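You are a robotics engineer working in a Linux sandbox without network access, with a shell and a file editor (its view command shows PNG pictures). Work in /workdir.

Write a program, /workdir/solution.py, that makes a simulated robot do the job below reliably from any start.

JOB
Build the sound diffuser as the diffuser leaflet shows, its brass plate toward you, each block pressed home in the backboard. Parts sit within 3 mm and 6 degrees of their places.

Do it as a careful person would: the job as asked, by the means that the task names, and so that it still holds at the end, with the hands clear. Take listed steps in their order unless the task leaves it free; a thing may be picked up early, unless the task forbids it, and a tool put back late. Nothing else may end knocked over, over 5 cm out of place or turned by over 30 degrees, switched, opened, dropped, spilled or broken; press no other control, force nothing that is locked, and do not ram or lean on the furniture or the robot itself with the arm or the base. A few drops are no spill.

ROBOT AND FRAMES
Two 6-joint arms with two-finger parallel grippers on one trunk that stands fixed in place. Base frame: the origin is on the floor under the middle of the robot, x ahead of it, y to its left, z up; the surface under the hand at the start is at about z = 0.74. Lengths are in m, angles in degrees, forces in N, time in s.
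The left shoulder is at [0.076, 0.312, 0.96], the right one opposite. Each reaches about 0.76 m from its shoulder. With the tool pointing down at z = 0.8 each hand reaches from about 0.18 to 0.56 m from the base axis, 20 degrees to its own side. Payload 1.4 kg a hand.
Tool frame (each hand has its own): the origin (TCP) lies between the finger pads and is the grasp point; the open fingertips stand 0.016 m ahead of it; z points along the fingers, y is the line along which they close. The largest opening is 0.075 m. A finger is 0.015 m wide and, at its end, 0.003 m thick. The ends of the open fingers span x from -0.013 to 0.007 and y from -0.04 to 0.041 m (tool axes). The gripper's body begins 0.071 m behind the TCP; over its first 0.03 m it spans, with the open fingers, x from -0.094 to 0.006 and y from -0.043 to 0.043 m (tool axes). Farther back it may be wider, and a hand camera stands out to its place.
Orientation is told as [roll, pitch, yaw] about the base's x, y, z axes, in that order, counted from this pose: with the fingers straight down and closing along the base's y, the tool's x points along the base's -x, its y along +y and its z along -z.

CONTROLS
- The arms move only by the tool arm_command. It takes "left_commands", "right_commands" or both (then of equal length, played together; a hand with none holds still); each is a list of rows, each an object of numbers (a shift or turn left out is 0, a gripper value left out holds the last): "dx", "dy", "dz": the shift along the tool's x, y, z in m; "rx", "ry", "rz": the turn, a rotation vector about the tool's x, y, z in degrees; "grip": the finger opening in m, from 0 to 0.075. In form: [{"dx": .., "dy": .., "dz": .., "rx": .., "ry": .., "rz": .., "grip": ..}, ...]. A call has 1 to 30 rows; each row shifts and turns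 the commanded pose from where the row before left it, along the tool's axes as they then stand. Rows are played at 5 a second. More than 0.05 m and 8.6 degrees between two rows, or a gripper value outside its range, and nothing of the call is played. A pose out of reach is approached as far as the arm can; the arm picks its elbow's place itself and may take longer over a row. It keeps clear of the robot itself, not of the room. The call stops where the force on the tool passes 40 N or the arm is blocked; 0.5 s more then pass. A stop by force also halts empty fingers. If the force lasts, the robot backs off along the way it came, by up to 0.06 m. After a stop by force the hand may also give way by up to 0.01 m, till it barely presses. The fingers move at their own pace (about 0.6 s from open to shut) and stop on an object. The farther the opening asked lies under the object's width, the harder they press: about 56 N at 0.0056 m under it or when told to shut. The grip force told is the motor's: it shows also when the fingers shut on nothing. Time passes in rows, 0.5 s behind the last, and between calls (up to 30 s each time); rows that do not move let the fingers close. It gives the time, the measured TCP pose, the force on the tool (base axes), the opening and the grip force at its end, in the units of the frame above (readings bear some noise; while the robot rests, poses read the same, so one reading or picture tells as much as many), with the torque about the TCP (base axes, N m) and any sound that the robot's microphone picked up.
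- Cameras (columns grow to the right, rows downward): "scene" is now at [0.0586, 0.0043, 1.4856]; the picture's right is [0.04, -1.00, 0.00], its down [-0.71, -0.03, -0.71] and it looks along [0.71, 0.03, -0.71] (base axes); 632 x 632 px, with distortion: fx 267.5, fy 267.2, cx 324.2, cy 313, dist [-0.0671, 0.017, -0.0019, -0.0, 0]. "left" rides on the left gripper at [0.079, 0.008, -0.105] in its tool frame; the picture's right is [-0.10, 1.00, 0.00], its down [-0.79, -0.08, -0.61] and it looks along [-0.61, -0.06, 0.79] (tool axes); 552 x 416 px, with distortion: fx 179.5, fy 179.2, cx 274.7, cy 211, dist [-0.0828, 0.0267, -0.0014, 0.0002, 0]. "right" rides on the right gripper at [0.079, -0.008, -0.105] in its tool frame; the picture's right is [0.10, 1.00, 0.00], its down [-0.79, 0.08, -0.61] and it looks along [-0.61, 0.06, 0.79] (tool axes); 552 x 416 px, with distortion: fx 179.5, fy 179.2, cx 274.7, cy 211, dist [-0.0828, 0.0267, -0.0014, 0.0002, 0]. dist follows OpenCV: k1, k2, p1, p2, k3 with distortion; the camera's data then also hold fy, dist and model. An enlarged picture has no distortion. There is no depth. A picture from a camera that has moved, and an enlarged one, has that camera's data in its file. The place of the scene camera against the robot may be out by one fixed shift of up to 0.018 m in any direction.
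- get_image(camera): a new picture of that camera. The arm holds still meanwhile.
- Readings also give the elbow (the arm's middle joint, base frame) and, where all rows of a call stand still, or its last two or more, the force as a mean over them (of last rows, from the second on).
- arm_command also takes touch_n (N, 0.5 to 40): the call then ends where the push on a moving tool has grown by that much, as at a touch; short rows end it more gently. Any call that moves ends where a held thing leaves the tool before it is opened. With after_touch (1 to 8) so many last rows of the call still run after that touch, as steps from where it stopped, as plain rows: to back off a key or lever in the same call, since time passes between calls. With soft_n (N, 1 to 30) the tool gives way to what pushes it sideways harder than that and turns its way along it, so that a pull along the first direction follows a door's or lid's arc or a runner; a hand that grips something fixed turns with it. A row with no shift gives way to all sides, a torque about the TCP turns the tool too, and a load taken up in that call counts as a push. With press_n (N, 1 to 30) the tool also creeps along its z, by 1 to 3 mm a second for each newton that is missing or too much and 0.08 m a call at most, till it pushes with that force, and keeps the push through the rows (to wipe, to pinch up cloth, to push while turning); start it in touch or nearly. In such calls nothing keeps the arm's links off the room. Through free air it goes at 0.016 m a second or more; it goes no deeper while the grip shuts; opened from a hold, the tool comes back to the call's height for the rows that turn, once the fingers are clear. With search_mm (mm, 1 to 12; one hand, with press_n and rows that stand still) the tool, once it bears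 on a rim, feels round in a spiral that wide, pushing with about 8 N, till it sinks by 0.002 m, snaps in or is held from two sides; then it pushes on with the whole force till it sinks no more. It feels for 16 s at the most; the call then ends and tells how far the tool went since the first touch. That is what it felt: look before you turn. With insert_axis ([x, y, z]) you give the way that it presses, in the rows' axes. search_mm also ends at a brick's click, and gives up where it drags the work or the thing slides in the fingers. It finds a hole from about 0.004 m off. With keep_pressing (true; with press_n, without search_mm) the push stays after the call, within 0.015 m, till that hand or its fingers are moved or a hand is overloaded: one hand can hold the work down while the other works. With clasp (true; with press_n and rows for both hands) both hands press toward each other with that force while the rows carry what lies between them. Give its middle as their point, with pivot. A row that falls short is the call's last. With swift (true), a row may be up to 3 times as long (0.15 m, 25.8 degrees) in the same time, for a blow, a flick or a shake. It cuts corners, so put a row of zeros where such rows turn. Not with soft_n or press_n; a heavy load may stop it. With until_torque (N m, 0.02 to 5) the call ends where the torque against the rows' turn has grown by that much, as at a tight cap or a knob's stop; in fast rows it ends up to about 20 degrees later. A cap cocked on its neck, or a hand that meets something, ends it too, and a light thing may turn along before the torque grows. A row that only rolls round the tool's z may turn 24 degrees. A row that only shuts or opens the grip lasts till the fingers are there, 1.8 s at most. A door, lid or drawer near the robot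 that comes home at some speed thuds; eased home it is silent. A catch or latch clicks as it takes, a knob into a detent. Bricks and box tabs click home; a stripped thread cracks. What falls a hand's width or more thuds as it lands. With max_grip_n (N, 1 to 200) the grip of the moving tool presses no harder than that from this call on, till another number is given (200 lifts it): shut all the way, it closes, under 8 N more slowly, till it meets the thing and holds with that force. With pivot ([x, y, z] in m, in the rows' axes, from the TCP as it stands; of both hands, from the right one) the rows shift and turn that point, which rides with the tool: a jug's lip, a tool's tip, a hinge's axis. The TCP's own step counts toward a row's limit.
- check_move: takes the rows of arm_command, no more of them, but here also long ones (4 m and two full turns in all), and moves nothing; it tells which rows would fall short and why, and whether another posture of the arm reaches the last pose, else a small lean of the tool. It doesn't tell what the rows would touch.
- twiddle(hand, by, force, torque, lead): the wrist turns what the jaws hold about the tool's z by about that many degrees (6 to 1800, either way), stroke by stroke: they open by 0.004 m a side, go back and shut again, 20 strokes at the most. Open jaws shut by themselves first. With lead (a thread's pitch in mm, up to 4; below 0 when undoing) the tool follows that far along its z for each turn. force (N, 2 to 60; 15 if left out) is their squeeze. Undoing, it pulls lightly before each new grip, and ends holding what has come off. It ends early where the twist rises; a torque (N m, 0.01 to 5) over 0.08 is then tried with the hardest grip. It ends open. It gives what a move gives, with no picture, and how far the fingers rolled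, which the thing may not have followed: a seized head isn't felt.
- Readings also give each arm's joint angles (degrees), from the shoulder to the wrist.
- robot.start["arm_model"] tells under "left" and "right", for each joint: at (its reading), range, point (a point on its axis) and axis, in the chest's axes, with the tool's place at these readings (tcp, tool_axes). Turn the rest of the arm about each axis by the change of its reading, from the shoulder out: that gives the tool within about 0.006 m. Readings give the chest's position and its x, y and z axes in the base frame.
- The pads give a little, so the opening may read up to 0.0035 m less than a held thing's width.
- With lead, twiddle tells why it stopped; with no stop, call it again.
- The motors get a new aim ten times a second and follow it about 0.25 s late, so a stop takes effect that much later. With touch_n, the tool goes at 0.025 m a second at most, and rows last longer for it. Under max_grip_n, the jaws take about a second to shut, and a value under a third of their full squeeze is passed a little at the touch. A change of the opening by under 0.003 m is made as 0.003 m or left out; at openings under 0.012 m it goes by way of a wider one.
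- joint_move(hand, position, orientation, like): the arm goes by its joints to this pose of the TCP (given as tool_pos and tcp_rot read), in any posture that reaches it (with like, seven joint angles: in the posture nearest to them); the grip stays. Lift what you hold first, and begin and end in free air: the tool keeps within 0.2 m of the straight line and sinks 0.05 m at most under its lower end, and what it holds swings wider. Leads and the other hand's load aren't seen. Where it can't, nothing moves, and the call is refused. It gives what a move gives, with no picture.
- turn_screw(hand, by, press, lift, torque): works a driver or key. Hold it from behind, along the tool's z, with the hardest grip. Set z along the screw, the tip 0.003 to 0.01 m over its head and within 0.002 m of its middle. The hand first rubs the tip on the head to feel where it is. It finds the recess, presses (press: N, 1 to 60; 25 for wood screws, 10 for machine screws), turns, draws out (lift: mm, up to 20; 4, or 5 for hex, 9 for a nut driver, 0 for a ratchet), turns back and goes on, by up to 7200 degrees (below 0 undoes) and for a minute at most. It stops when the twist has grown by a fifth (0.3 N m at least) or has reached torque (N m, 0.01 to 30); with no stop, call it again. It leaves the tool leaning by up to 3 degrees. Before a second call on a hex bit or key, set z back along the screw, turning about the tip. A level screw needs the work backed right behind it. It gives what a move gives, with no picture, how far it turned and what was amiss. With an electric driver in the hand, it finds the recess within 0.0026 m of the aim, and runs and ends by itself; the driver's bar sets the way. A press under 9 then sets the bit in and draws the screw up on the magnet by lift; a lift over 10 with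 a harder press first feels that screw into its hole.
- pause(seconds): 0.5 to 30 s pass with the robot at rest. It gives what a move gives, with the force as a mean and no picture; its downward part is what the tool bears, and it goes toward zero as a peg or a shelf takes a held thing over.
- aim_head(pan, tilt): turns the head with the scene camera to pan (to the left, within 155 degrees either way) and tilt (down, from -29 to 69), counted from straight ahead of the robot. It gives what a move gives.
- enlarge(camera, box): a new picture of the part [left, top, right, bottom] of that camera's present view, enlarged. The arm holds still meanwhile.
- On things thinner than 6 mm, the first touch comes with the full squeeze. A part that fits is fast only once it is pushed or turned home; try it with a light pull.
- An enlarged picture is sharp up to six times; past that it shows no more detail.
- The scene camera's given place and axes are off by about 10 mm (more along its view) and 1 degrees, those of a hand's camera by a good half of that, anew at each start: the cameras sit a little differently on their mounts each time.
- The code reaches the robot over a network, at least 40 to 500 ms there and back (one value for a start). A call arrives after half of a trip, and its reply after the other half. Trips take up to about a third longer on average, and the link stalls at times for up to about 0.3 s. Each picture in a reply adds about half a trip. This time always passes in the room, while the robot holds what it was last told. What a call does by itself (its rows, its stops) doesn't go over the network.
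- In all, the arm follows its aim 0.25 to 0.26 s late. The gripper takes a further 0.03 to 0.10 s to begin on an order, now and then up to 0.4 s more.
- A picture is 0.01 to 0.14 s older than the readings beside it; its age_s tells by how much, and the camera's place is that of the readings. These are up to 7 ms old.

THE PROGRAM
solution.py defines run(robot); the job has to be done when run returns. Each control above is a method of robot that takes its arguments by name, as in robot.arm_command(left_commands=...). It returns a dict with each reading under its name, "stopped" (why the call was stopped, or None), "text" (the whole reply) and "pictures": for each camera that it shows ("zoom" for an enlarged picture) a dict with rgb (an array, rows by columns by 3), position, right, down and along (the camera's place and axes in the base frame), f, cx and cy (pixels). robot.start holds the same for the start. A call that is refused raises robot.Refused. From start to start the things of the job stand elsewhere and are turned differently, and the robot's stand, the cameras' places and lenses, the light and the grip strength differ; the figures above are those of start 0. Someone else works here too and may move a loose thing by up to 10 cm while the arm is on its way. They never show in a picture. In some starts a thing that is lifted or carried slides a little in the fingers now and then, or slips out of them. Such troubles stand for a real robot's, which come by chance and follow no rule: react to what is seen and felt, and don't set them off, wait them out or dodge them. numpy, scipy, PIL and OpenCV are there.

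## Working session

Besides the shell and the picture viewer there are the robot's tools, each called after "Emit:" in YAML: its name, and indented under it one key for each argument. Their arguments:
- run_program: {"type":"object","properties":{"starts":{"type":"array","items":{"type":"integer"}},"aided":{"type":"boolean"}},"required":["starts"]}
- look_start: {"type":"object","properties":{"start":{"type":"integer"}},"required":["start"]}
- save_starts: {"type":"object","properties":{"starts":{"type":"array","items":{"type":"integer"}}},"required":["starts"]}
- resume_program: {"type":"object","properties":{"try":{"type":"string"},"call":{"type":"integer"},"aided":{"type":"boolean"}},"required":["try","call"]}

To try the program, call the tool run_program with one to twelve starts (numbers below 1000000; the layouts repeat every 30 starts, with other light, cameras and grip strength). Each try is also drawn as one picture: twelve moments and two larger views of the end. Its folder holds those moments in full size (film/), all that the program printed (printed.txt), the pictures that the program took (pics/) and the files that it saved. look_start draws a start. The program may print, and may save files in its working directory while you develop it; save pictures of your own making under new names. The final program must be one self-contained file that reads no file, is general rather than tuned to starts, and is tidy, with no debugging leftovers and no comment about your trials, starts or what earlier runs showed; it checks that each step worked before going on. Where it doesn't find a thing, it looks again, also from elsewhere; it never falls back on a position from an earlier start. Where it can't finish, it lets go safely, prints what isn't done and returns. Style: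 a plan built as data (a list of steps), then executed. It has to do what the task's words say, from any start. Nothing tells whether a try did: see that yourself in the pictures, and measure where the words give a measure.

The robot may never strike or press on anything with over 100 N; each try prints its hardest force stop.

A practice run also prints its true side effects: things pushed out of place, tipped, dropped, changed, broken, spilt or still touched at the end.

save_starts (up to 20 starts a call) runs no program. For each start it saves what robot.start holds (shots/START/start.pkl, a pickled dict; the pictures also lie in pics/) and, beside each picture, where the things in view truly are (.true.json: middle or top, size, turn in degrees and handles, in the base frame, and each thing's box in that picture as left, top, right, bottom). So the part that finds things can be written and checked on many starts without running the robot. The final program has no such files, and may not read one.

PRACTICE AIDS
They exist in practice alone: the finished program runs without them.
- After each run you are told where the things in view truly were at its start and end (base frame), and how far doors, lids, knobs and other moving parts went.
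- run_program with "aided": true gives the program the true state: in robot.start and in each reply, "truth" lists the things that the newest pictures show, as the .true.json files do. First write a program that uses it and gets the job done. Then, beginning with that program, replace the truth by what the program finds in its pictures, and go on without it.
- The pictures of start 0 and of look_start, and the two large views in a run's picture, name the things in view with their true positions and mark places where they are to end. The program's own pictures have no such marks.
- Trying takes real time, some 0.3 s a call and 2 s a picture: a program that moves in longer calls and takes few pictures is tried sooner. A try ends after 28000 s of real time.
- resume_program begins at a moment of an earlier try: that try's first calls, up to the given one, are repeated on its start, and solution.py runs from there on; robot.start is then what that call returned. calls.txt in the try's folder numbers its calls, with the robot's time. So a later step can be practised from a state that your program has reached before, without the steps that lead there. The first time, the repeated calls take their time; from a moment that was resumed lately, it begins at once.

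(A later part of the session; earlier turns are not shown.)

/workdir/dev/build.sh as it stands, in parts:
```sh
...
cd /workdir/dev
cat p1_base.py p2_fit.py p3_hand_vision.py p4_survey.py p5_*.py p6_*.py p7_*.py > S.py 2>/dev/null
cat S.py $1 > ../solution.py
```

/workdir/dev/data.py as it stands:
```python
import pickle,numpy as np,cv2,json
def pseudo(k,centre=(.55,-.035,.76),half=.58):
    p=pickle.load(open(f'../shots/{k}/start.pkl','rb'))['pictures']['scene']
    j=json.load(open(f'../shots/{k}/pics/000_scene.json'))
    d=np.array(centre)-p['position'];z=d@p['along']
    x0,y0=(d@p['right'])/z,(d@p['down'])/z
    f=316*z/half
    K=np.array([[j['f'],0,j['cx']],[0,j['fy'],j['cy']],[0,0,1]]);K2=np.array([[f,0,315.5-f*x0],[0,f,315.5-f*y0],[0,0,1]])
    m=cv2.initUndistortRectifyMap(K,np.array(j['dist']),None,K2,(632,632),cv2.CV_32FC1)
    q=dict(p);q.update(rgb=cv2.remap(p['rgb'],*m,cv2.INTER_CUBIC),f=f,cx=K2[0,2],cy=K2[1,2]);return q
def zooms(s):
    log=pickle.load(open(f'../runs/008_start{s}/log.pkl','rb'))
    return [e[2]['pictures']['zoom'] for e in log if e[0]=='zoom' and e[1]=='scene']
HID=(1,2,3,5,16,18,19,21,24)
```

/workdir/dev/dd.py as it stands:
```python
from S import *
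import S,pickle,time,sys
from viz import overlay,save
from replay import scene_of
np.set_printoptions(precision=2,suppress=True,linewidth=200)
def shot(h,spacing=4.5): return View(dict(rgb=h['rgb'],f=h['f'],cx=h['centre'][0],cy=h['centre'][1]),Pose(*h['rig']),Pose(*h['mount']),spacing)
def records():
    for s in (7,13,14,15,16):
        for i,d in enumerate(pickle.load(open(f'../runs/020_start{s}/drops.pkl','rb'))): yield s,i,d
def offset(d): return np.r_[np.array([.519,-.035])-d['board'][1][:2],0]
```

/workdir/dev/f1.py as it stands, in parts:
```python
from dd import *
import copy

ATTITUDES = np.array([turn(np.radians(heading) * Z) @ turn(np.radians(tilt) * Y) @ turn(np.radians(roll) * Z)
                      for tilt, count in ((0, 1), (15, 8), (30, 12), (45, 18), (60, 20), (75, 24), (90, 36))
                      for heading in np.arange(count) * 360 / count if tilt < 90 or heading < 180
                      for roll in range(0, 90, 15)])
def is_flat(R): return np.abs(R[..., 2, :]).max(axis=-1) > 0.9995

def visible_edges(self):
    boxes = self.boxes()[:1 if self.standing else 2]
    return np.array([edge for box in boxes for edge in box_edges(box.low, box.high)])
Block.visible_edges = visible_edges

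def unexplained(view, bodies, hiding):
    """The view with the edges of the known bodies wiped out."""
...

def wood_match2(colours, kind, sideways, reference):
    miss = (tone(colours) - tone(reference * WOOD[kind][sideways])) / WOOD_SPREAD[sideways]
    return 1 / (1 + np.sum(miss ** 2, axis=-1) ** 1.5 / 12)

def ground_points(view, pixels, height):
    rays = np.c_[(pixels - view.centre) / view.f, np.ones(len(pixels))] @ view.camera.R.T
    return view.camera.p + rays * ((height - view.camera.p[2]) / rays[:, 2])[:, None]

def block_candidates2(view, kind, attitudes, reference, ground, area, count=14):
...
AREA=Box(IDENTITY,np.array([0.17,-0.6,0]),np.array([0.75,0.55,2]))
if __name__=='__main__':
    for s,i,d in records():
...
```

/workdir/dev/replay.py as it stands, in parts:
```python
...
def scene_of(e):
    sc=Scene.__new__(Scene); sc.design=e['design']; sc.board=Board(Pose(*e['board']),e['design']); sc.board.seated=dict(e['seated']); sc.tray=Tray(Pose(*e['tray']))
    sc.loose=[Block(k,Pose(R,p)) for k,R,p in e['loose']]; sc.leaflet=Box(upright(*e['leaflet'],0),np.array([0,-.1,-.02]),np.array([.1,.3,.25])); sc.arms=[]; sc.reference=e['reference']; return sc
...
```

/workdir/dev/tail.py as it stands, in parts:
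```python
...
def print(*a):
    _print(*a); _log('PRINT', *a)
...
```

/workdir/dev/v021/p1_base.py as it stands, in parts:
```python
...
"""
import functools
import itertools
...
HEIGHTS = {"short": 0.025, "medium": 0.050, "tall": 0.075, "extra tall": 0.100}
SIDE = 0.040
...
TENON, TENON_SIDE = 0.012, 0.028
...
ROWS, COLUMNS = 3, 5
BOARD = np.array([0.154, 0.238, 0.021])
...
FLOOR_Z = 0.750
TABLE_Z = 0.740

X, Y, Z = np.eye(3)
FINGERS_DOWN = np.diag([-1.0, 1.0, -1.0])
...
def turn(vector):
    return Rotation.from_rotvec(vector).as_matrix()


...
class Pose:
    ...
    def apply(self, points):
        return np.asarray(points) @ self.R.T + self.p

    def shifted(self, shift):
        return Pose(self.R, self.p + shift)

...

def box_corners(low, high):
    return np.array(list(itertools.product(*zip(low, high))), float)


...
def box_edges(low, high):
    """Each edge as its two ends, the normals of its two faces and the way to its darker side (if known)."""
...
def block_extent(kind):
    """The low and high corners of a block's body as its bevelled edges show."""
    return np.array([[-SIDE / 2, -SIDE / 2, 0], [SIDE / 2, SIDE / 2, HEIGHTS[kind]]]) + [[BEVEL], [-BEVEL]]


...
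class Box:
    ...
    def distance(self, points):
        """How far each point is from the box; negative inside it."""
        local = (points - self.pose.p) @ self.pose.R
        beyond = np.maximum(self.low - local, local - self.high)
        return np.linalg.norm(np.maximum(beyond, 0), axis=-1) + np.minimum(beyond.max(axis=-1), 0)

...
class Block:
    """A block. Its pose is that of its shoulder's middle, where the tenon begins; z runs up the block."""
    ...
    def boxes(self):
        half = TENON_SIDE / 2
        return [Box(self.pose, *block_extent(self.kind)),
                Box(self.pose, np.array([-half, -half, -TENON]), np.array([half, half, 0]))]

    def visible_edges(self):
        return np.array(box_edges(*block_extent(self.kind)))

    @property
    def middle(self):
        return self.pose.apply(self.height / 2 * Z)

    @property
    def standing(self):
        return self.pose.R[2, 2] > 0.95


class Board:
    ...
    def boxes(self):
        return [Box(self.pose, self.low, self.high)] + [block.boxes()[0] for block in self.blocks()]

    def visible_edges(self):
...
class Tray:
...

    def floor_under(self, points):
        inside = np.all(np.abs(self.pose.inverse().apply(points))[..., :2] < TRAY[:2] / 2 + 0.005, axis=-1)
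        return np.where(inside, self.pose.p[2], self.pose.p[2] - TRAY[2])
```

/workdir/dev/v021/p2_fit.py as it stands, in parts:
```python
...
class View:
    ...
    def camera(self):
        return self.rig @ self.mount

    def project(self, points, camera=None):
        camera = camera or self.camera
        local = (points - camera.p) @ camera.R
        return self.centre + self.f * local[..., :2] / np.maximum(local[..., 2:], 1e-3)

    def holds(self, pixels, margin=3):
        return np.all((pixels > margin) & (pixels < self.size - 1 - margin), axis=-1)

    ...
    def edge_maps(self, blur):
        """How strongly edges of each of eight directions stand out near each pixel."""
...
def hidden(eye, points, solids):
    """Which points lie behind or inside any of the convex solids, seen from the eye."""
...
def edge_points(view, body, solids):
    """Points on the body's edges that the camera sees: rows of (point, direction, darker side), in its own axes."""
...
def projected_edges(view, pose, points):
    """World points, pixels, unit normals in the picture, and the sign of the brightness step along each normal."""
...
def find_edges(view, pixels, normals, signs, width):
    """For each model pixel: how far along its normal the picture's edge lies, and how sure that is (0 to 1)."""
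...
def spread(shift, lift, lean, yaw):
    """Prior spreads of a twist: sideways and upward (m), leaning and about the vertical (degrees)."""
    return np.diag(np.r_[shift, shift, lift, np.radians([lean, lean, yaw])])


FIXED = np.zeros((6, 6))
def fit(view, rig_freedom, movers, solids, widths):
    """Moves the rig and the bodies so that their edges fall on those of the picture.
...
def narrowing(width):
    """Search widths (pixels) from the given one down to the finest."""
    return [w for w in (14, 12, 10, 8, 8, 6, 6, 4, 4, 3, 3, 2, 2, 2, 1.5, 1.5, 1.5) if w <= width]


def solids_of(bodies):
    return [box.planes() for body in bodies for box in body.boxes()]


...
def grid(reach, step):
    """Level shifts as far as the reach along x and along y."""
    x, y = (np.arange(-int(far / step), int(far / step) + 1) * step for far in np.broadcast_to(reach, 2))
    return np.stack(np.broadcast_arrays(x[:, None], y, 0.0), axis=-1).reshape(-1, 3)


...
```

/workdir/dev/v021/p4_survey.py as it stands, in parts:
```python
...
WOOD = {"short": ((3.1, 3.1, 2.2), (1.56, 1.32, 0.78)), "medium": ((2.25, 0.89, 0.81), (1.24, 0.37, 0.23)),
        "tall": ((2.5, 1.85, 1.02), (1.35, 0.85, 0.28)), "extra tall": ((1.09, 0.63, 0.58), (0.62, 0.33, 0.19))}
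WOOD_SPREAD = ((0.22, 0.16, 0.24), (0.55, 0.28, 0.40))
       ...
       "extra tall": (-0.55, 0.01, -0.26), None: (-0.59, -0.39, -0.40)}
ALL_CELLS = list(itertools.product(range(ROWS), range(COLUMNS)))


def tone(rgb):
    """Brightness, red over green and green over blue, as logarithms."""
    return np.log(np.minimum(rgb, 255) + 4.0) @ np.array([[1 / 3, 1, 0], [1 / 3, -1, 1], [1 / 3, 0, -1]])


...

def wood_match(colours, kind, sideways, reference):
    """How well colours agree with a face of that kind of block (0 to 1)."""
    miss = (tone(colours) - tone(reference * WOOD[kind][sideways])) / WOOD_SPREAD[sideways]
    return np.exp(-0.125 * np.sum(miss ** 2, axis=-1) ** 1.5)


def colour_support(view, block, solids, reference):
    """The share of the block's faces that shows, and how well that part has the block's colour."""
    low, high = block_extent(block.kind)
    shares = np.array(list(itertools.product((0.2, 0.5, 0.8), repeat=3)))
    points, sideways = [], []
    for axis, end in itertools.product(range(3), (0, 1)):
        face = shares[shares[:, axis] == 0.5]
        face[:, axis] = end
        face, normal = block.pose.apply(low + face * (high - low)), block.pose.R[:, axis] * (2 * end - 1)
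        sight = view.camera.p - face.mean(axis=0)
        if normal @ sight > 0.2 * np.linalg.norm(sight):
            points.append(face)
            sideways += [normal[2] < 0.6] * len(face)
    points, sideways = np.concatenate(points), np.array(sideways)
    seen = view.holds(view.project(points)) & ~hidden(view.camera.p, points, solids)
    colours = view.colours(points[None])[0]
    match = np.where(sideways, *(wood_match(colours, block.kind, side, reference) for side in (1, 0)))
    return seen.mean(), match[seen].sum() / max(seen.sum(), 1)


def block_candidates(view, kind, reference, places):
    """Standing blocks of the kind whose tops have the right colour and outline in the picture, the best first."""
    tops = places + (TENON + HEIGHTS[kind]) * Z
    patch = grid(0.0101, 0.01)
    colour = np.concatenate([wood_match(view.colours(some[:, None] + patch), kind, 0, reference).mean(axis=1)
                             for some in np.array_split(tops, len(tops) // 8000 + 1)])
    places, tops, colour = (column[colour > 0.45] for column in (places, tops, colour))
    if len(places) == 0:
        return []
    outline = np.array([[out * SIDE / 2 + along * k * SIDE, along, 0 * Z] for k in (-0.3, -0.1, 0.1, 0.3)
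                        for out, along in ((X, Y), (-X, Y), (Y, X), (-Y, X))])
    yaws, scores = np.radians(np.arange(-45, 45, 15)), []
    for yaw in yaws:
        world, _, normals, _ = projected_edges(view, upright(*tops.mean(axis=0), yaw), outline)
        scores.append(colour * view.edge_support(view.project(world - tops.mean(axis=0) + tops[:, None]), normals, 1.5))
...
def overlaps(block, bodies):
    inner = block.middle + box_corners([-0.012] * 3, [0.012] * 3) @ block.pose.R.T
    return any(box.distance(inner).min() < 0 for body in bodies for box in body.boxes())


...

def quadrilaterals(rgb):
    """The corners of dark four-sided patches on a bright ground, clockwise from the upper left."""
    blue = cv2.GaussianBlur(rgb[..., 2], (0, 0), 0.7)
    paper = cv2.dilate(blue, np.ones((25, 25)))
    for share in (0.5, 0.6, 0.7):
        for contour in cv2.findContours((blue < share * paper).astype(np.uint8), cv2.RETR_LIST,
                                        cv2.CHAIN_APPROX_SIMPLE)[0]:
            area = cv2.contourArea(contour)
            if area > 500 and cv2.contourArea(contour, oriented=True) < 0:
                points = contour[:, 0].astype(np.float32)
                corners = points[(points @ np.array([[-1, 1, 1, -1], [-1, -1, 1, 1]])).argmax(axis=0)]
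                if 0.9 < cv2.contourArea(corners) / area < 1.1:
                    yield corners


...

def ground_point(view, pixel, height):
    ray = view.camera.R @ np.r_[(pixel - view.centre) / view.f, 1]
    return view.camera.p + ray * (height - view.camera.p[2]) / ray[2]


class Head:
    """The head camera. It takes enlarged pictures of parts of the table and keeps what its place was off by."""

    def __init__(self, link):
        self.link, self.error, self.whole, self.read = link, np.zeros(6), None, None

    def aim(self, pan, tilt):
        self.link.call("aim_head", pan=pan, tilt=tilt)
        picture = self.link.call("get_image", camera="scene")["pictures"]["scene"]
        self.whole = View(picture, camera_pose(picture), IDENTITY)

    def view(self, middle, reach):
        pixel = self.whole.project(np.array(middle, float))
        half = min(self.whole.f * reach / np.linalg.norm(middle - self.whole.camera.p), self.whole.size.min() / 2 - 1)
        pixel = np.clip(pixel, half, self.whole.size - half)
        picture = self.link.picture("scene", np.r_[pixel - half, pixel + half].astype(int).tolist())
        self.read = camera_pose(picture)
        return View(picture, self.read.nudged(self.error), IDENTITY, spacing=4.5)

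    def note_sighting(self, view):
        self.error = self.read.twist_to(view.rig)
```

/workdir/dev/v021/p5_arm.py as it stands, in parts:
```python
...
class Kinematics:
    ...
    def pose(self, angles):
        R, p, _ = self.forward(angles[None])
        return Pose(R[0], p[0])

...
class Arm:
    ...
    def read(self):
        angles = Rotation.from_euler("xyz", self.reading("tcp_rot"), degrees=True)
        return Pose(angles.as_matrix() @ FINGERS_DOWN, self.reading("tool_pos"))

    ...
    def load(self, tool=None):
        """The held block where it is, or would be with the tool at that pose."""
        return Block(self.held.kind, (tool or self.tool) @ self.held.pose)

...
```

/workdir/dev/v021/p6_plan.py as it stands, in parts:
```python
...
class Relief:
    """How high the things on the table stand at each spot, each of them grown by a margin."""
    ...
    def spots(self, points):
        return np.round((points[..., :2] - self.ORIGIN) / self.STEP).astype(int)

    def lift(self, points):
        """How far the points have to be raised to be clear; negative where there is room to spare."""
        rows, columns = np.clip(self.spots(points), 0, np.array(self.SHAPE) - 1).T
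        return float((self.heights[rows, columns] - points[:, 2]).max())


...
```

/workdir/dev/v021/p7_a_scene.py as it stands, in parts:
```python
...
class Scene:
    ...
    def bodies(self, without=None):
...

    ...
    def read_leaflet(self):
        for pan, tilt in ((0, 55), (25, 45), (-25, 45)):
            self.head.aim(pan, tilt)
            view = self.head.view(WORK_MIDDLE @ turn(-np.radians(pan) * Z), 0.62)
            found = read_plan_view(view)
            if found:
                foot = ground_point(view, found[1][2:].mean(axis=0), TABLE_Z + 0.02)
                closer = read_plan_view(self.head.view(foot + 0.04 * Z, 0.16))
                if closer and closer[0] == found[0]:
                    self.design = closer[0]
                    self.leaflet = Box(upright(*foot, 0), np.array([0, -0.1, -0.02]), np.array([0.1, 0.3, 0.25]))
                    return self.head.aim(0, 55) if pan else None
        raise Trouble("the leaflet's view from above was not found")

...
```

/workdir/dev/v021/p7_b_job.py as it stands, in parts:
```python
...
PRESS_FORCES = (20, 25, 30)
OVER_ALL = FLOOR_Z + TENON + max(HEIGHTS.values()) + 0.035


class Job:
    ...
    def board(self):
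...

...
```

```bash
cd /workdir/dev; cat > f2.py <<'E'
from f1 import *
import f1
def heights_at(relief,p): return relief.heights[tuple(np.moveaxis(np.clip(relief.spots(p),0,np.array(relief.SHAPE)-1),-1,0))]
def corners_of(block): return np.vstack([box.corners() for box in block.boxes()])
def rest_on(block, eye, level):
    ray = block.middle - eye
    block.pose = block.pose.shifted(ray * (level - corners_of(block)[:, 2].min()) / ray[2])
def turned_over(block): return Block(block.kind, block.pose @ Pose(turn(np.pi * X), block.height * Z))
def levelled(block):
    up = block.pose.R[:, np.abs(block.pose.R[2]).argmax()]
    R = turn(np.cross(up * np.sign(up[2]), Z)); R = turn(np.cross(R @ up * np.sign(up[2]), Z)) @ R
    return Pose(R @ block.pose.R, block.middle + R @ (block.pose.p - block.middle))
def edge_agreement(view, block, solids):
    pts = edge_points(view, block, solids + solids_of([block]))
    if len(pts) == 0: return np.zeros(0)
    _, pixels, normals, signs = projected_edges(view, block.pose, pts)
    return find_edges(view, pixels, normals, signs, 1.5)[1]
def colour_support2(view, block, solids, reference):
    S.wood_match, old = wood_match2, S.wood_match
    try: return colour_support(view, block, solids, reference)
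    finally: S.wood_match = old
def refine(view, rest, kind, pixel, R, relief, solids, reference):
    out = []
    eye = view.camera.p
    levels = np.unique(heights_at(relief, np.array([ground_points(view, pixel[None], z)[0] + d for z in np.arange(0.76, 0.90, 0.01) for d in grid(0.031, 0.03)])))
    for level in levels:
        first = Block(kind, Pose(R, ground_points(view, pixel[None], level + 0.03)[0] - R[:, 2] * HEIGHTS[kind] / 2))
        pair = []
        for block in (first, turned_over(first)):
            rest_on(block, eye, level)
            corners = corners_of(block); low = corners[corners[:, 2] < level + 0.006]
            low = np.vstack([low + (block.middle - low) * k for k in (0.2, 0.6)])
            if not np.any(np.abs(heights_at(relief, low) - level) < 0.003): continue
            flat = is_flat(R)
            freedom = spread(0.005, 0, 0, 8) if flat else np.block([[view.camera.R * [0.005, 0.005, 0.002], np.zeros((3, 3))], [np.zeros((3, 3)), np.radians(8) * np.eye(3)]])
            fit(view, FIXED, [(block, freedom)], lambda: solids + solids_of([block]), narrowing(4))
            rest_on(block, eye, level)
            w = edge_agreement(view, block, solids); w2 = edge_agreement(rest, block, solids)
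            shown, colour = colour_support2(view, block, solids, reference)
            block.info = dict(n=len(w), e=w.mean() if len(w) else 0, e2=w2.mean() if len(w) else 0, c=colour, shown=shown, flat=bool(flat), ev=(w - 0.4).sum(), level=level, scale=view.f/np.linalg.norm(block.middle-eye)*.04/view.spacing)
            pair.append(block)
        out += pair
    return out
if __name__=='__main__':
    res=[]; part=int(sys.argv[1])
    for j,(s,i,d) in enumerate(records()):
        if j%2!=part: continue
        sc=scene_of(d); W=offset(d); base=Relief(sc.tray.boxes()[:1]+sc.board.boxes()[:1],0); relief=Relief(sc.tray.boxes()[:1]+sc.board.boxes(),0)
        solids=solids_of(sc.bodies()); t0=time.time(); C=[]
        for vi,h in enumerate(d['heads']):
            v=shot(h); rest=unexplained(v,sc.bodies(),[])
            for kind in HEIGHTS:
                T=[t for t in d['odd'] if t['name']==kind+' block']
                if not T: continue
                for rank,(p,R,score) in enumerate(block_candidates2(rest,kind,ATTITUDES,d['reference'],lambda p:heights_at(base,p),AREA,10+8*len(T))):
                    for b in refine(v,rest,kind,p,R,relief,solids,d['reference']):
                        C.append(dict(b.info,kind=kind,R=b.pose.R,p=b.pose.p,view=vi,rank=rank,score=score,over=overlaps(b,sc.bodies())))
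        print(s,i,len(C),f'{time.time()-t0:.0f}s',flush=True); res.append((s,i,C))
    pickle.dump(res,open(f'cand{part}.pkl','wb'))
E
export OMP_NUM_THREADS=1 OPENBLAS_NUM_THREADS=1; (timeout 570 python3 f2.py 0 > f2_0.txt 2>&1 &  timeout 570 python3 f2.py 1 > f2_1.txt 2>&1; wait); tail -n 20 f2_0.txt f2_1.txt
```

```text
==> f2_0.txt <==
7 0 110 9s
7 2 423 23s
7 4 595 28s
13 1 216 13s
13 3 448 34s
13 5 561 37s
13 7 659 38s
13 9 769 38s
14 1 258 17s
14 3 537 35s
14 5 664 36s
14 7 767 40s
15 1 167 9s
15 3 345 19s
15 5 519 22s
15 7 611 24s
16 1 275 15s
16 3 368 15s

==> f2_1.txt <==
7 1 375 22s
7 3 471 25s
13 0 105 5s
13 2 340 23s
13 4 503 33s
13 6 608 37s
13 8 725 38s
14 0 100 5s
14 2 383 23s
14 4 615 38s
14 6 716 38s
15 0 118 8s
15 2 281 20s
15 4 462 26s
15 6 577 25s
16 0 107 7s
16 2 320 17s
```

```bash
cd /workdir/dev; cat > f3.py <<'E'
from f2 import *
res={(s,i):C for k in (0,1) for s,i,C in pickle.load(open(f'cand{k}.pkl','rb'))}
def rating(c):
    n0=1.5*c['scale']
    return (c['e']+c['e2'])/2*c['n']/(c['n']+n0)*(.5+.5*c['c'])*(1.1 if c['flat'] else 1)*(not c['over'])
def centre(c): return c['p']+c['R'][:,2]*(HEIGHTS[c['kind']]-TENON)/2
if __name__=='__main__':
  for s,i,d in records():
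    W=offset(d); C=sorted(res[s,i],key=rating,reverse=True); line=[]
    prev={tuple(t['centre']) for t in last['odd']} if i else set(); last=d
    for t in d['odd']:
        if tuple(t['centre']) in prev: continue
        near=[c for c in C if c['kind']+' block'==t['name'] and np.linalg.norm(centre(c)+W-t['centre'])<.035]
        if near:
            c=near[0]; line.append(f"{t['name'][0]}{t['tilt']}: r{rating(c):.2f} v{c['view']} rk{c['rank']} tilt {np.degrees(np.arccos(c['R'][2,2])):.0f} d {np.round((centre(c)+W-t['centre'])*1e3).astype(int)} e {c['e']:.2f} {c['e2']:.2f} c {c['c']:.2f}")
        else: line.append(f"{t['name'][0]}{t['tilt']}: none")
    F=[c for c in C if all(np.linalg.norm(centre(c)+W-t['centre'])>.06 for t in d['odd'])]
    print(s,i,' | '.join(line),'   FALSE',F and f"{F[0]['kind'][0]} {rating(F[0]):.2f} v{F[0]['view']} {centre(F[0])}")
E
python3 f3.py
```

```text
7 0 e0: r0.78 v1 rk0 tilt 0 d [ 1 -1  0] e 0.85 0.84 c 0.96    FALSE e 0.39 v0 [ 0.77 -0.13  0.76]
7 1 t90: r0.75 v2 rk2 tilt 90 d [-4 -3  0] e 0.83 0.83 c 0.86 | e90: r0.66 v2 rk0 tilt 90 d [-4 -3  0] e 0.83 0.78 c 0.72 | t93: r0.71 v0 rk1 tilt 90 d [-3 -2 -2] e 0.79 0.76 c 0.90 | t90: r0.82 v2 rk0 tilt 90 d [-3 -2  0] e 0.86 0.86 c 0.96    FALSE e 0.52 v0 [ 0.59 -0.34  0.81]
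7 2 e90: r0.67 v0 rk13 tilt 90 d [0 2 0] e 0.87 0.87 c 0.57    FALSE e 0.52 v0 [ 0.59 -0.34  0.81]
7 3 t90: r0.76 v1 rk0 tilt 90 d [0 2 0] e 0.83 0.83 c 0.90    FALSE e 0.51 v0 [ 0.59 -0.34  0.81]
7 4 m90: r0.69 v2 rk0 tilt 90 d [-1 -2  0] e 0.89 0.86 c 0.66    FALSE e 0.51 v2 [ 0.58 -0.34  0.81]
13 0 m90: r0.78 v2 rk0 tilt 90 d [-3 -1  0] e 0.88 0.88 c 0.85    FALSE m 0.48 v0 [ 0.75 -0.12  0.78]
13 1 e0: r0.76 v2 rk2 tilt 0 d [-4 -2  0] e 0.91 0.87 c 0.80    FALSE e 0.61 v0 [ 0.77 -0.18  0.76]
13 2 t90: r0.80 v1 rk0 tilt 90 d [ 0 -1  0] e 0.86 0.85 c 0.95    FALSE e 0.60 v0 [ 0.77 -0.16  0.76]
13 3 s90: r0.78 v1 rk1 tilt 90 d [1 1 0] e 0.91 0.86 c 0.99    FALSE e 0.59 v0 [ 0.77 -0.15  0.76]
13 4 s0: r0.84 v0 rk0 tilt nan d [-3  0  0] e 0.95 0.95 c 0.99    FALSE e 0.59 v0 [ 0.77 -0.15  0.76]
13 5 t90: r0.85 v2 rk0 tilt 90 d [-2 -1  0] e 0.93 0.84 c 0.98    FALSE e 0.59 v0 [ 0.77 -0.15  0.76]
13 6 s0: r0.80 v0 rk0 tilt 0 d [-2  0  1] e 0.96 0.93 c 1.00    FALSE e 0.59 v0 [ 0.77 -0.15  0.76]
13 7 s34: r0.75 v1 rk4 tilt 33 d [-6  0  8] e 0.96 0.94 c 0.97    FALSE e 0.59 v0 [ 0.77 -0.15  0.76]
13 8 e104: r0.70 v1 rk1 tilt 103 d [ 1  2 -2] e 0.89 0.86 c 0.79 | s34: r0.73 v1 rk3 tilt 35 d [-5  1  8] e 0.97 0.91 c 0.97    FALSE e 0.59 v0 [ 0.77 -0.16  0.76]
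13 9 t90: r0.82 v2 rk1 tilt 90 d [-3  1  0] e 0.86 0.84 c 0.99    FALSE e 0.60 v0 [ 0.77 -0.15  0.76]
14 0 m90: r0.74 v2 rk0 tilt 90 d [2 0 0] e 0.86 0.86 c 0.82    FALSE m 0.42 v0 [ 0.77 -0.14  0.76]
14 1 t90: r0.76 v1 rk0 tilt 90 d [-3  0  0] e 0.82 0.82 c 0.93 | m90: r0.69 v1 rk0 tilt 90 d [-4  0  0] e 0.81 0.80 c 0.82    FALSE t 0.50 v0 [ 0.76 -0.2   0.77]
14 2 e0: r0.71 v2 rk2 tilt 0 d [ 4 -2  0] e 0.88 0.77 c 0.82    FALSE e 0.60 v0 [ 0.77 -0.16  0.76]
14 3 s180: r0.71 v0 rk9 tilt 180 d [ 1 -2  0] e 0.79 0.79 c 0.88 | t90: r0.64 v2 rk0 tilt 90 d [ 0 -2  0] e 0.74 0.74 c 0.76    FALSE e 0.60 v0 [ 0.77 -0.16  0.76]
14 4 m90: r0.73 v1 rk0 tilt 90 d [-2  1  0] e 0.81 0.80 c 0.92    FALSE e 0.60 v0 [ 0.77 -0.16  0.76]
14 5 e0: r0.83 v1 rk0 tilt 0 d [-4  1  0] e 0.88 0.88 c 0.96    FALSE e 0.60 v0 [ 0.77 -0.16  0.76]
14 6 t90: r0.73 v2 rk0 tilt 90 d [2 0 0] e 0.79 0.79 c 0.90    FALSE e 0.60 v0 [ 0.77 -0.16  0.76]
14 7 e90: r0.81 v1 rk1 tilt 90 d [-3  0  0] e 0.88 0.88 c 0.89 | e90: r0.83 v0 rk0 tilt 90 d [-6  1  0] e 0.88 0.88 c 0.90    FALSE e 0.60 v0 [ 0.77 -0.16  0.76]
15 0 e0: r0.79 v1 rk0 tilt 0 d [-1 -1  0] e 0.88 0.81 c 0.96    FALSE e 0.46 v0 [ 0.42 -0.55  0.8 ]
15 1 e90: r0.72 v0 rk2 tilt 90 d [ 1 -2  0] e 0.90 0.90 c 0.67    FALSE e 0.43 v0 [ 0.42 -0.55  0.8 ]
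15 2 t21: r0.70 v2 rk0 tilt 20 d [-3  0  4] e 0.89 0.80 c 0.93    FALSE e 0.47 v0 [ 0.45 -0.6   0.78]
15 3 e106: r0.55 v0 rk14 tilt 44 d [ -4 -20  19] e 0.77 0.72 c 0.83    FALSE e 0.52 v0 [ 0.46 -0.6   0.79]
15 4 m90: none    FALSE e 0.45 v0 [ 0.42 -0.55  0.8 ]
15 5 t126: r0.67 v1 rk0 tilt 60 d [-12  -1  -8] e 0.91 0.90 c 0.80    FALSE e 0.44 v0 [0.53 0.09 0.87]
15 6 t117: r0.60 v0 rk2 tilt 90 d [-20   3  -9] e 0.69 0.62 c 0.89 | t90: r0.73 v2 rk3 tilt 90 d [ 0 -1  0] e 0.87 0.80 c 0.81    FALSE e 0.44 v0 [ 0.42 -0.55  0.8 ]
15 7 t123: r0.58 v0 rk9 tilt 90 d [-16   6 -20] e 0.69 0.63 c 0.83 | t90: r0.76 v1 rk0 tilt 90 d [-1 -1  0] e 0.79 0.79 c 0.98    FALSE e 0.44 v0 [ 0.46 -0.59  0.8 ]
16 0 e0: r0.75 v2 rk0 tilt 0 d [ 2 -2  0] e 0.90 0.88 c 0.76    FALSE e 0.42 v0 [ 0.76 -0.13  0.76]
16 1 t90: r0.82 v2 rk0 tilt 90 d [ 1 -1  0] e 0.88 0.88 c 0.90 | e90: r0.56 v2 rk9 tilt 90 d [ 2 -3  0] e 0.70 0.70 c 0.59 | t0: r0.82 v2 rk1 tilt 0 d [ 3 -3  0] e 0.88 0.87 c 0.98    FALSE t 0.42 v0 [ 0.75 -0.11  0.76]
16 2 e90: r0.79 v0 rk0 tilt 90 d [-4  0  0] e 0.88 0.88 c 0.82    FALSE t 0.43 v0 [ 0.75 -0.11  0.76]
16 3 e90: r0.79 v1 rk0 tilt 90 d [-3  3  0] e 0.89 0.89 c 0.78    FALSE t 0.42 v0 [ 0.75 -0.11  0.76]/workdir/dev/f3.py:15: RuntimeWarning: invalid value encountered in arccos
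  c=near[0]; line.append(f"{t['name'][0]}{t['tilt']}: r{rating(c):.2f} v{c['view']} rk{c['rank']} tilt {np.degrees(np.arccos(c['R'][2,2])):.0f} d {np.round((centre(c)+W-t['centre'])*1e3).astype(int)} e {c['e']:.2f} {c['e2']:.2f} c {c['c']:.2f}")
```

```bash
cd /workdir/dev; cat t11.py; echo ------; cat t12.py t13.py | head -70; ls ../shots/0 ../shots/0/pics; ls ../runs/021_start7/pics | head
```

```text
from S import *
from data import *
import time,sys
np.set_printoptions(precision=2,suppress=True,linewidth=170)
class Fake:
    def __init__(s,k,pics): s.start=pickle.load(open(f'../shots/{k}/start.pkl','rb'));s.pics=pics
    def aim_head(s,**k): pass
    def get_image(s,camera): return s.start
    def enlarge(s,camera,box): return {'pictures':{'zoom':s.pics[0]}}
if __name__=='__main__':
  job=Job(Fake(0,[zooms(0)[0]]));sc=job.scene;sc.read_leaflet();sc.survey(); print(len(sc.loose),sc.board.pose.p,sc.tray.pose.p)
  for st in assembly(job)[:-1]:
    t=time.time();kind,cell=st.arguments;arm,b,g=job.choose(kind,cell)
    tilt=np.degrees(np.arctan2(g.R[0,2],-g.R[2,2]))
    pts=gripper_points(OPEN,arm.side)
    cl=lambda T,w:min(bx.distance(T.apply(pts)).min() for bx in sc.obstacles(w))*1e3
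    arm.held=Block(kind,g.inverse()); 
    print(kind,cell,arm.hand,b.pose.p[:2],round(np.degrees(b.pose.yaw)),'tilt',round(tilt),'depth',round((b.height-g.p[2])*1e3),'strain',arm.strain([b.pose@g,job.board.seat(cell)@g]),'clear',round(cl(b.pose@g,b),1),round(cl(job.board.seat(cell)@g,None),1),round(time.time()-t,1),end=' ')
    sc.loose.remove(b);print(job.grip_serves(arm,cell));arm.held=None;job.board.seated[cell]=kind
------
from t11 import *
job=Job(Fake(0,[zooms(0)[0]]));job.read_leaflet();job.survey()
job.board.pose=upright(.52,-.035,.772,0);job.loose=blocks();job.tray.pose=upright(.56,-.035,.75,0)
for b in job.loose:
    arm=job.arms[int(b.pose.p[1]<0)]
    if b.kind not in('short','medium'): continue
    for k in (0,1,3):
        P=quarter_turns(b.pose,k);pts=gripper_points(OPEN,arm.side);row=[]
        for t in TILTS:
            T=P@top_grip(b.kind,t);d=np.min([bx.distance(T.apply(pts)) for bx in job.obstacles(b)],axis=0)
            row.append(f'{d.min()*1e3:5.1f}@{pts[d.argmin()][0]*1e3:.0f},{pts[d.argmin()][2]*1e3:.0f}/{arm.strain([T])[0]:.1f}')
        print(b.kind,b.pose.p[:2],k,*row[:6])
from S import *
import pickle
ims=[]
for a,rgb,f,c,R,p,tR,tp,gap in pickle.load(open('../runs/012_start1/grip.pkl','rb')):
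    im=np.clip(255*(rgb/255.)**.6,0,255).astype(np.uint8).copy();T=Pose(tR,tp)
    P=T.apply(gripper_points(.055,-1));L=(P-p)@R;px=c+f*L[:,:2]/L[:,2:]
    if a in(0,135,45,90):
        for part in gripper_parts(.055)[:2]:
            C=np.array([[[x0,y0,z],[x1,y0,z],[x1,y1,z],[x0,y1,z]] for z,x0,y0,x1,y1 in part]);L=(T.apply(C)-p)@R;q=(c+f*L[...,:2]/L[...,2:]).astype(np.int32)
            cv2.polylines(im,list(q),True,(0,255,0),1);cv2.polylines(im,list(q.transpose(1,0,2).copy()),False,(0,255,0),1)
    cv2.putText(im,str(a),(5,20),0,.7,(0,255,0),2);ims.append(im)
cv2.imwrite('../pics/m.png',np.vstack([np.hstack(ims[:2]),np.hstack(ims[2:])])[...,::-1])
../shots/0:
pics
start.pkl

../shots/0/pics:
000_left.json
000_left.png
000_left.true.json
000_right.json
000_right.png
000_right.true.json
000_scene.json
000_scene.png
000_scene.true.json
000_left.json
000_left.png
000_right.json
000_right.png
000_scene.json
000_scene.png
004_scene.json
004_scene.png
005_zoom.json
005_zoom.png
```

```bash
cd /workdir/dev; python3 - <<'E'
s=open('p4_survey.py').read()
a=s.index('def wood_match('); b=s.index('def quadrilaterals(')
new='''def wood_match(colours, kind, sideways, reference):
    """How well colours agree with a face of that kind of block (0 to 1); gloss can throw them far off."""
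    miss = (tone(colours) - tone(reference * WOOD[kind][sideways])) / WOOD_SPREAD[sideways]
    return 1 / (1 + np.sum(miss ** 2, axis=-1) ** 1.5 / 12)


def colour_support(view, block, solids, reference):
    """How well the parts of the block's faces that show have the block's colour."""
    low, high = block_extent(block.kind)
    shares = np.array(list(itertools.product((0.2, 0.5, 0.8), repeat=3)))
    points, sideways = [], []
    for axis, end in itertools.product(range(3), (0, 1)):
        face = shares[shares[:, axis] == 0.5]
        face[:, axis] = end
        face, normal = block.pose.apply(low + face * (high - low)), block.pose.R[:, axis] * (2 * end - 1)
        sight = view.camera.p - face.mean(axis=0)
        if normal @ sight > 0.2 * np.linalg.norm(sight):
            points.append(face)
            sideways += [normal[2] < 0.6] * len(face)
    points, sideways = np.concatenate(points), np.array(sideways)
    seen = view.holds(view.project(points)) & ~hidden(view.camera.p, points, solids)
    colours = view.colours(points[None])[0]
    match = np.where(sideways, *(wood_match(colours, block.kind, side, reference) for side in (1, 0)))
    return match[seen].sum() / max(seen.sum(), 1)


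def edge_agreement(view, block, solids):
    """For each point on the block's edges that should show, how clearly the picture has an edge there."""
    points = edge_points(view, block, solids + solids_of([block]))
    return find_edges(view, *projected_edges(view, block.pose, points)[1:], 1.5)[1] if len(points) else np.zeros(0)


def without_edges(view, bodies, solids):
    """The view with the edges of these bodies wiped out."""
    keep = np.ones(view.rgb.shape[:2], np.float32)
    for body in bodies:
        _, pixels, normals, _ = projected_edges(view, body.pose, edge_points(view, body, solids))
        along = 0.8 * view.spacing * normals[:, ::-1] * [1, -1]
        cv2.polylines(keep, np.stack([pixels - along, pixels + along], axis=1).round().astype(np.int32), False, 0, 4)
    rest, keep = copy.copy(view), cv2.GaussianBlur(keep, (0, 0), 1.0)[..., None]
    rest.gx, rest.gy, rest.maps = view.gx * keep, view.gy * keep, {}
    return rest


def overlaps(block, boxes):
    inner = block.pose.apply(box_corners(*(block_extent(block.kind) + [[0.008], [-0.008]])))
    inner = np.vstack([inner, (inner + block.middle) / 2])
    return any(box.distance(inner).min() < 0 for box in boxes)


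class Search:
    """Looks in one picture for blocks among the bodies that are known."""

    def __init__(self, view, known, hiding, reference):
        self.view, self.reference = view, reference
        self.solids = solids_of(known) + hiding
        self.rest = without_edges(view, known, self.solids)
        self.relief = Relief([box for body in known if not isinstance(body, Block) for box in body.boxes()], 0)

    def template_support(self, kind, attitudes, spots, maps, colour):
        """How well a block in each attitude fits with its middle at each of the spots, which lie close together."""
        view, (width, height) = self.view, self.view.size
        low, high = block_extent(kind) - HEIGHTS[kind] / 2 * Z
        edges = np.repeat(box_edges(low, high), 4, axis=0)
        spans = edges[:, 1] - edges[:, 0]
        points, spans, one_face, other_face, inner = (vectors @ attitudes.transpose(0, 2, 1) for vectors in (
            edges[:, 0] + np.tile([0.15, 0.38, 0.62, 0.85], 12)[:, None] * spans, spans, edges[:, 2], edges[:, 3],
            box_corners(low / 2, high / 2)))
        pixel = spots.mean(axis=0)
        ground = min(self.relief.under(view.ground_point(pixel, FLOOR_Z + 0.03)), FLOOR_Z + BOARD[2])
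        rise = np.abs(attitudes[:, 2]) @ high + TENON * (attitudes[:, 2, 2] > 0.95)
        middles = view.ground_point(pixel, ground + rise)[:, None]
        pixels, sight = view.project(middles + points), view.camera.p - middles - points
        along = view.project(middles + points + 0.01 * spans) - pixels
        weights = np.linalg.norm(along, axis=-1) ** 0.5 * (np.maximum((sight * one_face).sum(axis=-1),
                                                                      (sight * other_face).sum(axis=-1)) > 0)
        layers = np.round(np.arctan2(along[..., 0], -along[..., 1]) * 8 / np.pi).astype(int) % 8 * width * height

        def under(image, places, offset=0):
            steps = offset + np.round(places - pixel).astype(int) @ [1, width]
            return image.take((spots @ [1, width])[:, None, None] + steps, mode="clip")

        edge = np.einsum("sap,ap->sa", under(maps, pixels, layers), np.float32(weights / weights.sum(axis=1)[:, None]))
        return edge * (0.3 + 0.7 * under(colour, view.project(middles + inner)).mean(axis=-1))

    def proposals(self, kind, attitudes, area, count):
        """The likeliest pixels and attitudes for a block of the kind within the area."""
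        view = self.view
        side = view.f * SIDE / np.linalg.norm(view.ground_point(view.size / 2, FLOOR_Z + SIDE) - view.camera.p)
        stride, maps = max(int(side / 11), 2), self.rest.edge_maps(round(max(side / 16, 1.5), 1))
        colour = np.float32(np.maximum(*(wood_match(view.rgb, kind, face, self.reference) for face in (0, 1))))
        promise = (cv2.blur(cv2.dilate(maps.max(axis=0), np.ones((2 * stride,) * 2)), (int(1.5 * side),) * 2)
                   * cv2.blur(0.15 + colour, (int(side / 2),) * 2))
        spots = np.argwhere(promise[::stride, ::stride] > 0.05)[:, ::-1] * stride
        spots = spots[area.distance(view.ground_point(spots, FLOOR_Z + 0.03)) < 0]
        spots = spots[np.argsort(-promise[spots[:, 1], spots[:, 0]])[:3_000_000 // len(attitudes)]]
        tiles = spots // int(2 * side) @ [1, 1000]
        scores, flat = np.zeros((len(spots), len(attitudes))), is_flat(attitudes)
        for tile in set(tiles):
            scores[tiles == tile] = self.template_support(kind, attitudes, spots[tiles == tile], maps, colour)
        scores *= np.where(flat, 1.15, 1)
        for _ in range(count if len(spots) else 0):
            spot, way = np.unravel_index(scores.argmax(), scores.shape)
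            yield spots[spot], attitudes[way]
            apart = np.linalg.norm(spots - spots[spot], axis=1) / side
            alike = np.abs(attitudes.transpose(0, 2, 1) @ attitudes[way])[:, ::2].max(axis=2).min(axis=1) > 0.93
            alike &= np.abs(attitudes[:, :, 2] @ attitudes[way][:, 2]) > 0.93
            scores[np.ix_(apart < 0.4, alike & (flat <= flat[way]))] = 0
            scores[apart < 1] *= 0.93

    def rested(self, block, level):
        """Slides the block along the line of sight till it rests at the level; tells if something bears it there."""
        sight = block.middle - self.view.camera.p
        block.pose = block.pose.shifted(sight * (level - block.corners()[:, 2].min()) / sight[2])
        feet = block.corners()[block.corners()[:, 2] < level + 0.006]
        feet = np.vstack([feet + share * (block.middle - feet) for share in (0, 0.2, 0.6)])
        return np.any(np.abs(self.relief.under(feet) - level) < 0.003)

    def candidates(self, kind, attitudes, area, count):
        """The proposals fitted to the picture, each on all that could bear it and with its tenon at the likelier end."""
        view = self.view
        for pixel, attitude in self.proposals(kind, attitudes, area, count):
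            beneath = view.ground_point(pixel, np.arange(FLOOR_Z, OVER_ALL, 0.01))[:, None] + grid(0.031, 0.03)
            for level in np.unique(self.relief.under(beneath)):
                block = Block(kind, Pose(attitude, view.ground_point(pixel, level) - attitude[:, 2] * HEIGHTS[kind] / 2))
                ends = [end for end in (block, block.turned_over()) if self.rested(end, level)]
                for end in ends:
                    fit(view, FIXED, [(end, spread(0.005, 0, 0, 8) if is_flat(attitude) else spread(0.005, 0.003, 8, 8))],
                        lambda: self.solids + solids_of([end]), narrowing(4))
                    self.rested(end, level)
                if ends:
                    yield max(ends, key=lambda end: np.sum(edge_agreement(view, end, self.solids) - 0.4))

    def rating(self, block, others=()):
        """How sure it is (0 to 1) that the picture shows this block, where the other blocks may hide parts of it."""
        solids = self.solids + solids_of(others)
        edges = edge_agreement(self.view, block, solids) + edge_agreement(self.rest, block, solids)
        side = self.view.f * SIDE / np.linalg.norm(block.middle - self.view.camera.p) / self.view.spacing
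        colour = colour_support(self.view, block, solids, self.reference)
        return edges.sum() / 2 / (len(edges) + 1.5 * side) * (1 + colour) / 2 * (1.1 if is_flat(block.pose.R) else 1)


def best_blocks(candidates, wanted, obstacles):
    """Takes the surest of the candidates, each a block and the search that found it, up to the wanted counts."""
    searches = {block: search for block, search in candidates if not overlaps(block, obstacles)}
    ratings = {block: search.rating(block) for block, search in searches.items()}
    found = []
    while ratings and max(ratings.values()) > 0.5:
        best = max(ratings, key=ratings.get)
        found.append(best)
        enough = sum(block.kind == best.kind for block in found) == wanted[best.kind]
        for block in list(ratings):
            near = np.linalg.norm(block.middle - best.middle) < 0.15
            if enough and block.kind == best.kind or near and overlaps(block, best.boxes()):
                del ratings[block]
            elif near:
                ratings[block] = searches[block].rating(block, found)
    return found


'''
s=s[:a]+new+s[b:]
a=s.index('def ground_point('); b=s.index('class Head:')
s=s[:a]+s[b:]
s=s.replace('''ALL_CELLS = list(itertools.product(range(ROWS), range(COLUMNS)))
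''','''ALL_CELLS = list(itertools.product(range(ROWS), range(COLUMNS)))
# The ways in which a block's body can stand, lean or lie, about 15 degrees apart.
ATTITUDES = np.array([Rotation.from_euler("ZYZ", [heading, tilt, roll], degrees=True).as_matrix()
                      for tilt, step in ((0, 360), (15, 45), (30, 30), (45, 20), (60, 18), (75, 15), (90, 10))
                      for heading in range(0, 360 if tilt < 90 else 180, step) for roll in range(0, 90, 15)])
UPRIGHT = ATTITUDES[:6]
''')
open('p4_survey.py','w').write(s)

s=open('p2_fit.py').read()
s=s.replace('''    def holds(self''','''    def ground_point(self, pixels, heights):
        """Where the lines of sight through the pixels come down to the heights."""
        rays = (pixels - self.centre) / self.f @ self.camera.R.T[:2] + self.camera.R[:, 2]
        return self.camera.p + rays * ((heights - self.camera.p[2]) / np.minimum(rays[..., 2], -0.01))[..., None]

    def holds(self''')
open('p2_fit.py','w').write(s)

s=open('p1_base.py').read()
s=s.replace("import functools","import copy\nimport functools")
s=s.replace("TABLE_Z = 0.740\n","TABLE_Z = 0.740\nOVER_ALL = FLOOR_Z + TENON + max(HEIGHTS.values()) + 0.035\n")
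s=s.replace('''    def visible_edges(self):
        return np.array(box_edges(*block_extent(self.kind)))
''','''    def visible_edges(self):
        return np.concatenate([box_edges(box.low, box.high) for box in self.boxes()[:1 if self.standing else 2]])

    def corners(self):
        return np.vstack([box.corners() for box in self.boxes()])

    def turned_over(self):
        """The same body with the tenon at its other end."""
        return Block(self.kind, self.pose @ Pose(turn(np.pi * X), self.height * Z))
''')
s=s.replace("return self.pose.R[2, 2] > 0.95","return self.pose.R[2, 2] > 0.99")
s=s.replace('''def box_corners(''','''def is_flat(R):
    """Whether a box with these axes has a face level."""
    return np.abs(R[..., 2, :]).max(axis=-1) > 0.9995


def box_corners(''')
a=s.index("\n    def floor_under")
s=s[:a]
s+="\n"
open('p1_base.py','w').write(s)

s=open('p6_plan.py').read()
s=s.replace('''    def lift(self, points):
        """How far the points have to be raised to be clear; negative where there is room to spare."""
        rows, columns = np.clip(self.spots(points), 0, np.array(self.SHAPE) - 1).T
        return float((self.heights[rows, columns] - points[:, 2]).max())
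''','''    def under(self, points):
        spots = np.clip(self.spots(points), 0, np.array(self.SHAPE) - 1)
        return self.heights[spots[..., 0], spots[..., 1]]

    def lift(self, points):
        """How far the points have to be raised to be clear; negative where there is room to spare."""
        return float((self.under(points) - points[:, 2]).max())
''')
open('p6_plan.py','w').write(s)
s=open('p7_b_job.py').read()
s=s.replace("OVER_ALL = FLOOR_Z + TENON + max(HEIGHTS.values()) + 0.035\n","")
open('p7_b_job.py','w').write(s)
s=open('p7_a_scene.py').read()
s=s.replace("ground_point(view, found[1][2:].mean(axis=0), TABLE_Z + 0.02)","view.ground_point(found[1][2:].mean(axis=0), TABLE_Z + 0.02)")
open('p7_a_scene.py','w').write(s)
E
tail -5 p1_base.py; head -4 p2_fit.py; cat data.py
```

```text
    def visible_edges(self):
        edges = np.array([edge for box in self.boxes() for edge in box_edges(box.low, box.high)])
        return edges[edges[:, :2, 2].min(axis=1) >= 0]


# ---------------------------------------------------------------- fitting solids to pictures

def sample(image, pixels):
import pickle,numpy as np,cv2,json
def pseudo(k,centre=(.55,-.035,.76),half=.58):
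    p=pickle.load(open(f'../shots/{k}/start.pkl','rb'))['pictures']['scene']
    j=json.load(open(f'../shots/{k}/pics/000_scene.json'))
    d=np.array(centre)-p['position'];z=d@p['along']
    x0,y0=(d@p['right'])/z,(d@p['down'])/z
    f=316*z/half
    K=np.array([[j['f'],0,j['cx']],[0,j['fy'],j['cy']],[0,0,1]]);K2=np.array([[f,0,315.5-f*x0],[0,f,315.5-f*y0],[0,0,1]])
    m=cv2.initUndistortRectifyMap(K,np.array(j['dist']),None,K2,(632,632),cv2.CV_32FC1)
    q=dict(p);q.update(rgb=cv2.remap(p['rgb'],*m,cv2.INTER_CUBIC),f=f,cx=K2[0,2],cy=K2[1,2]);return q
def zooms(s):
    log=pickle.load(open(f'../runs/008_start{s}/log.pkl','rb'))
    return [e[2]['pictures']['zoom'] for e in log if e[0]=='zoom' and e[1]=='scene']
HID=(1,2,3,5,16,18,19,21,24)
```

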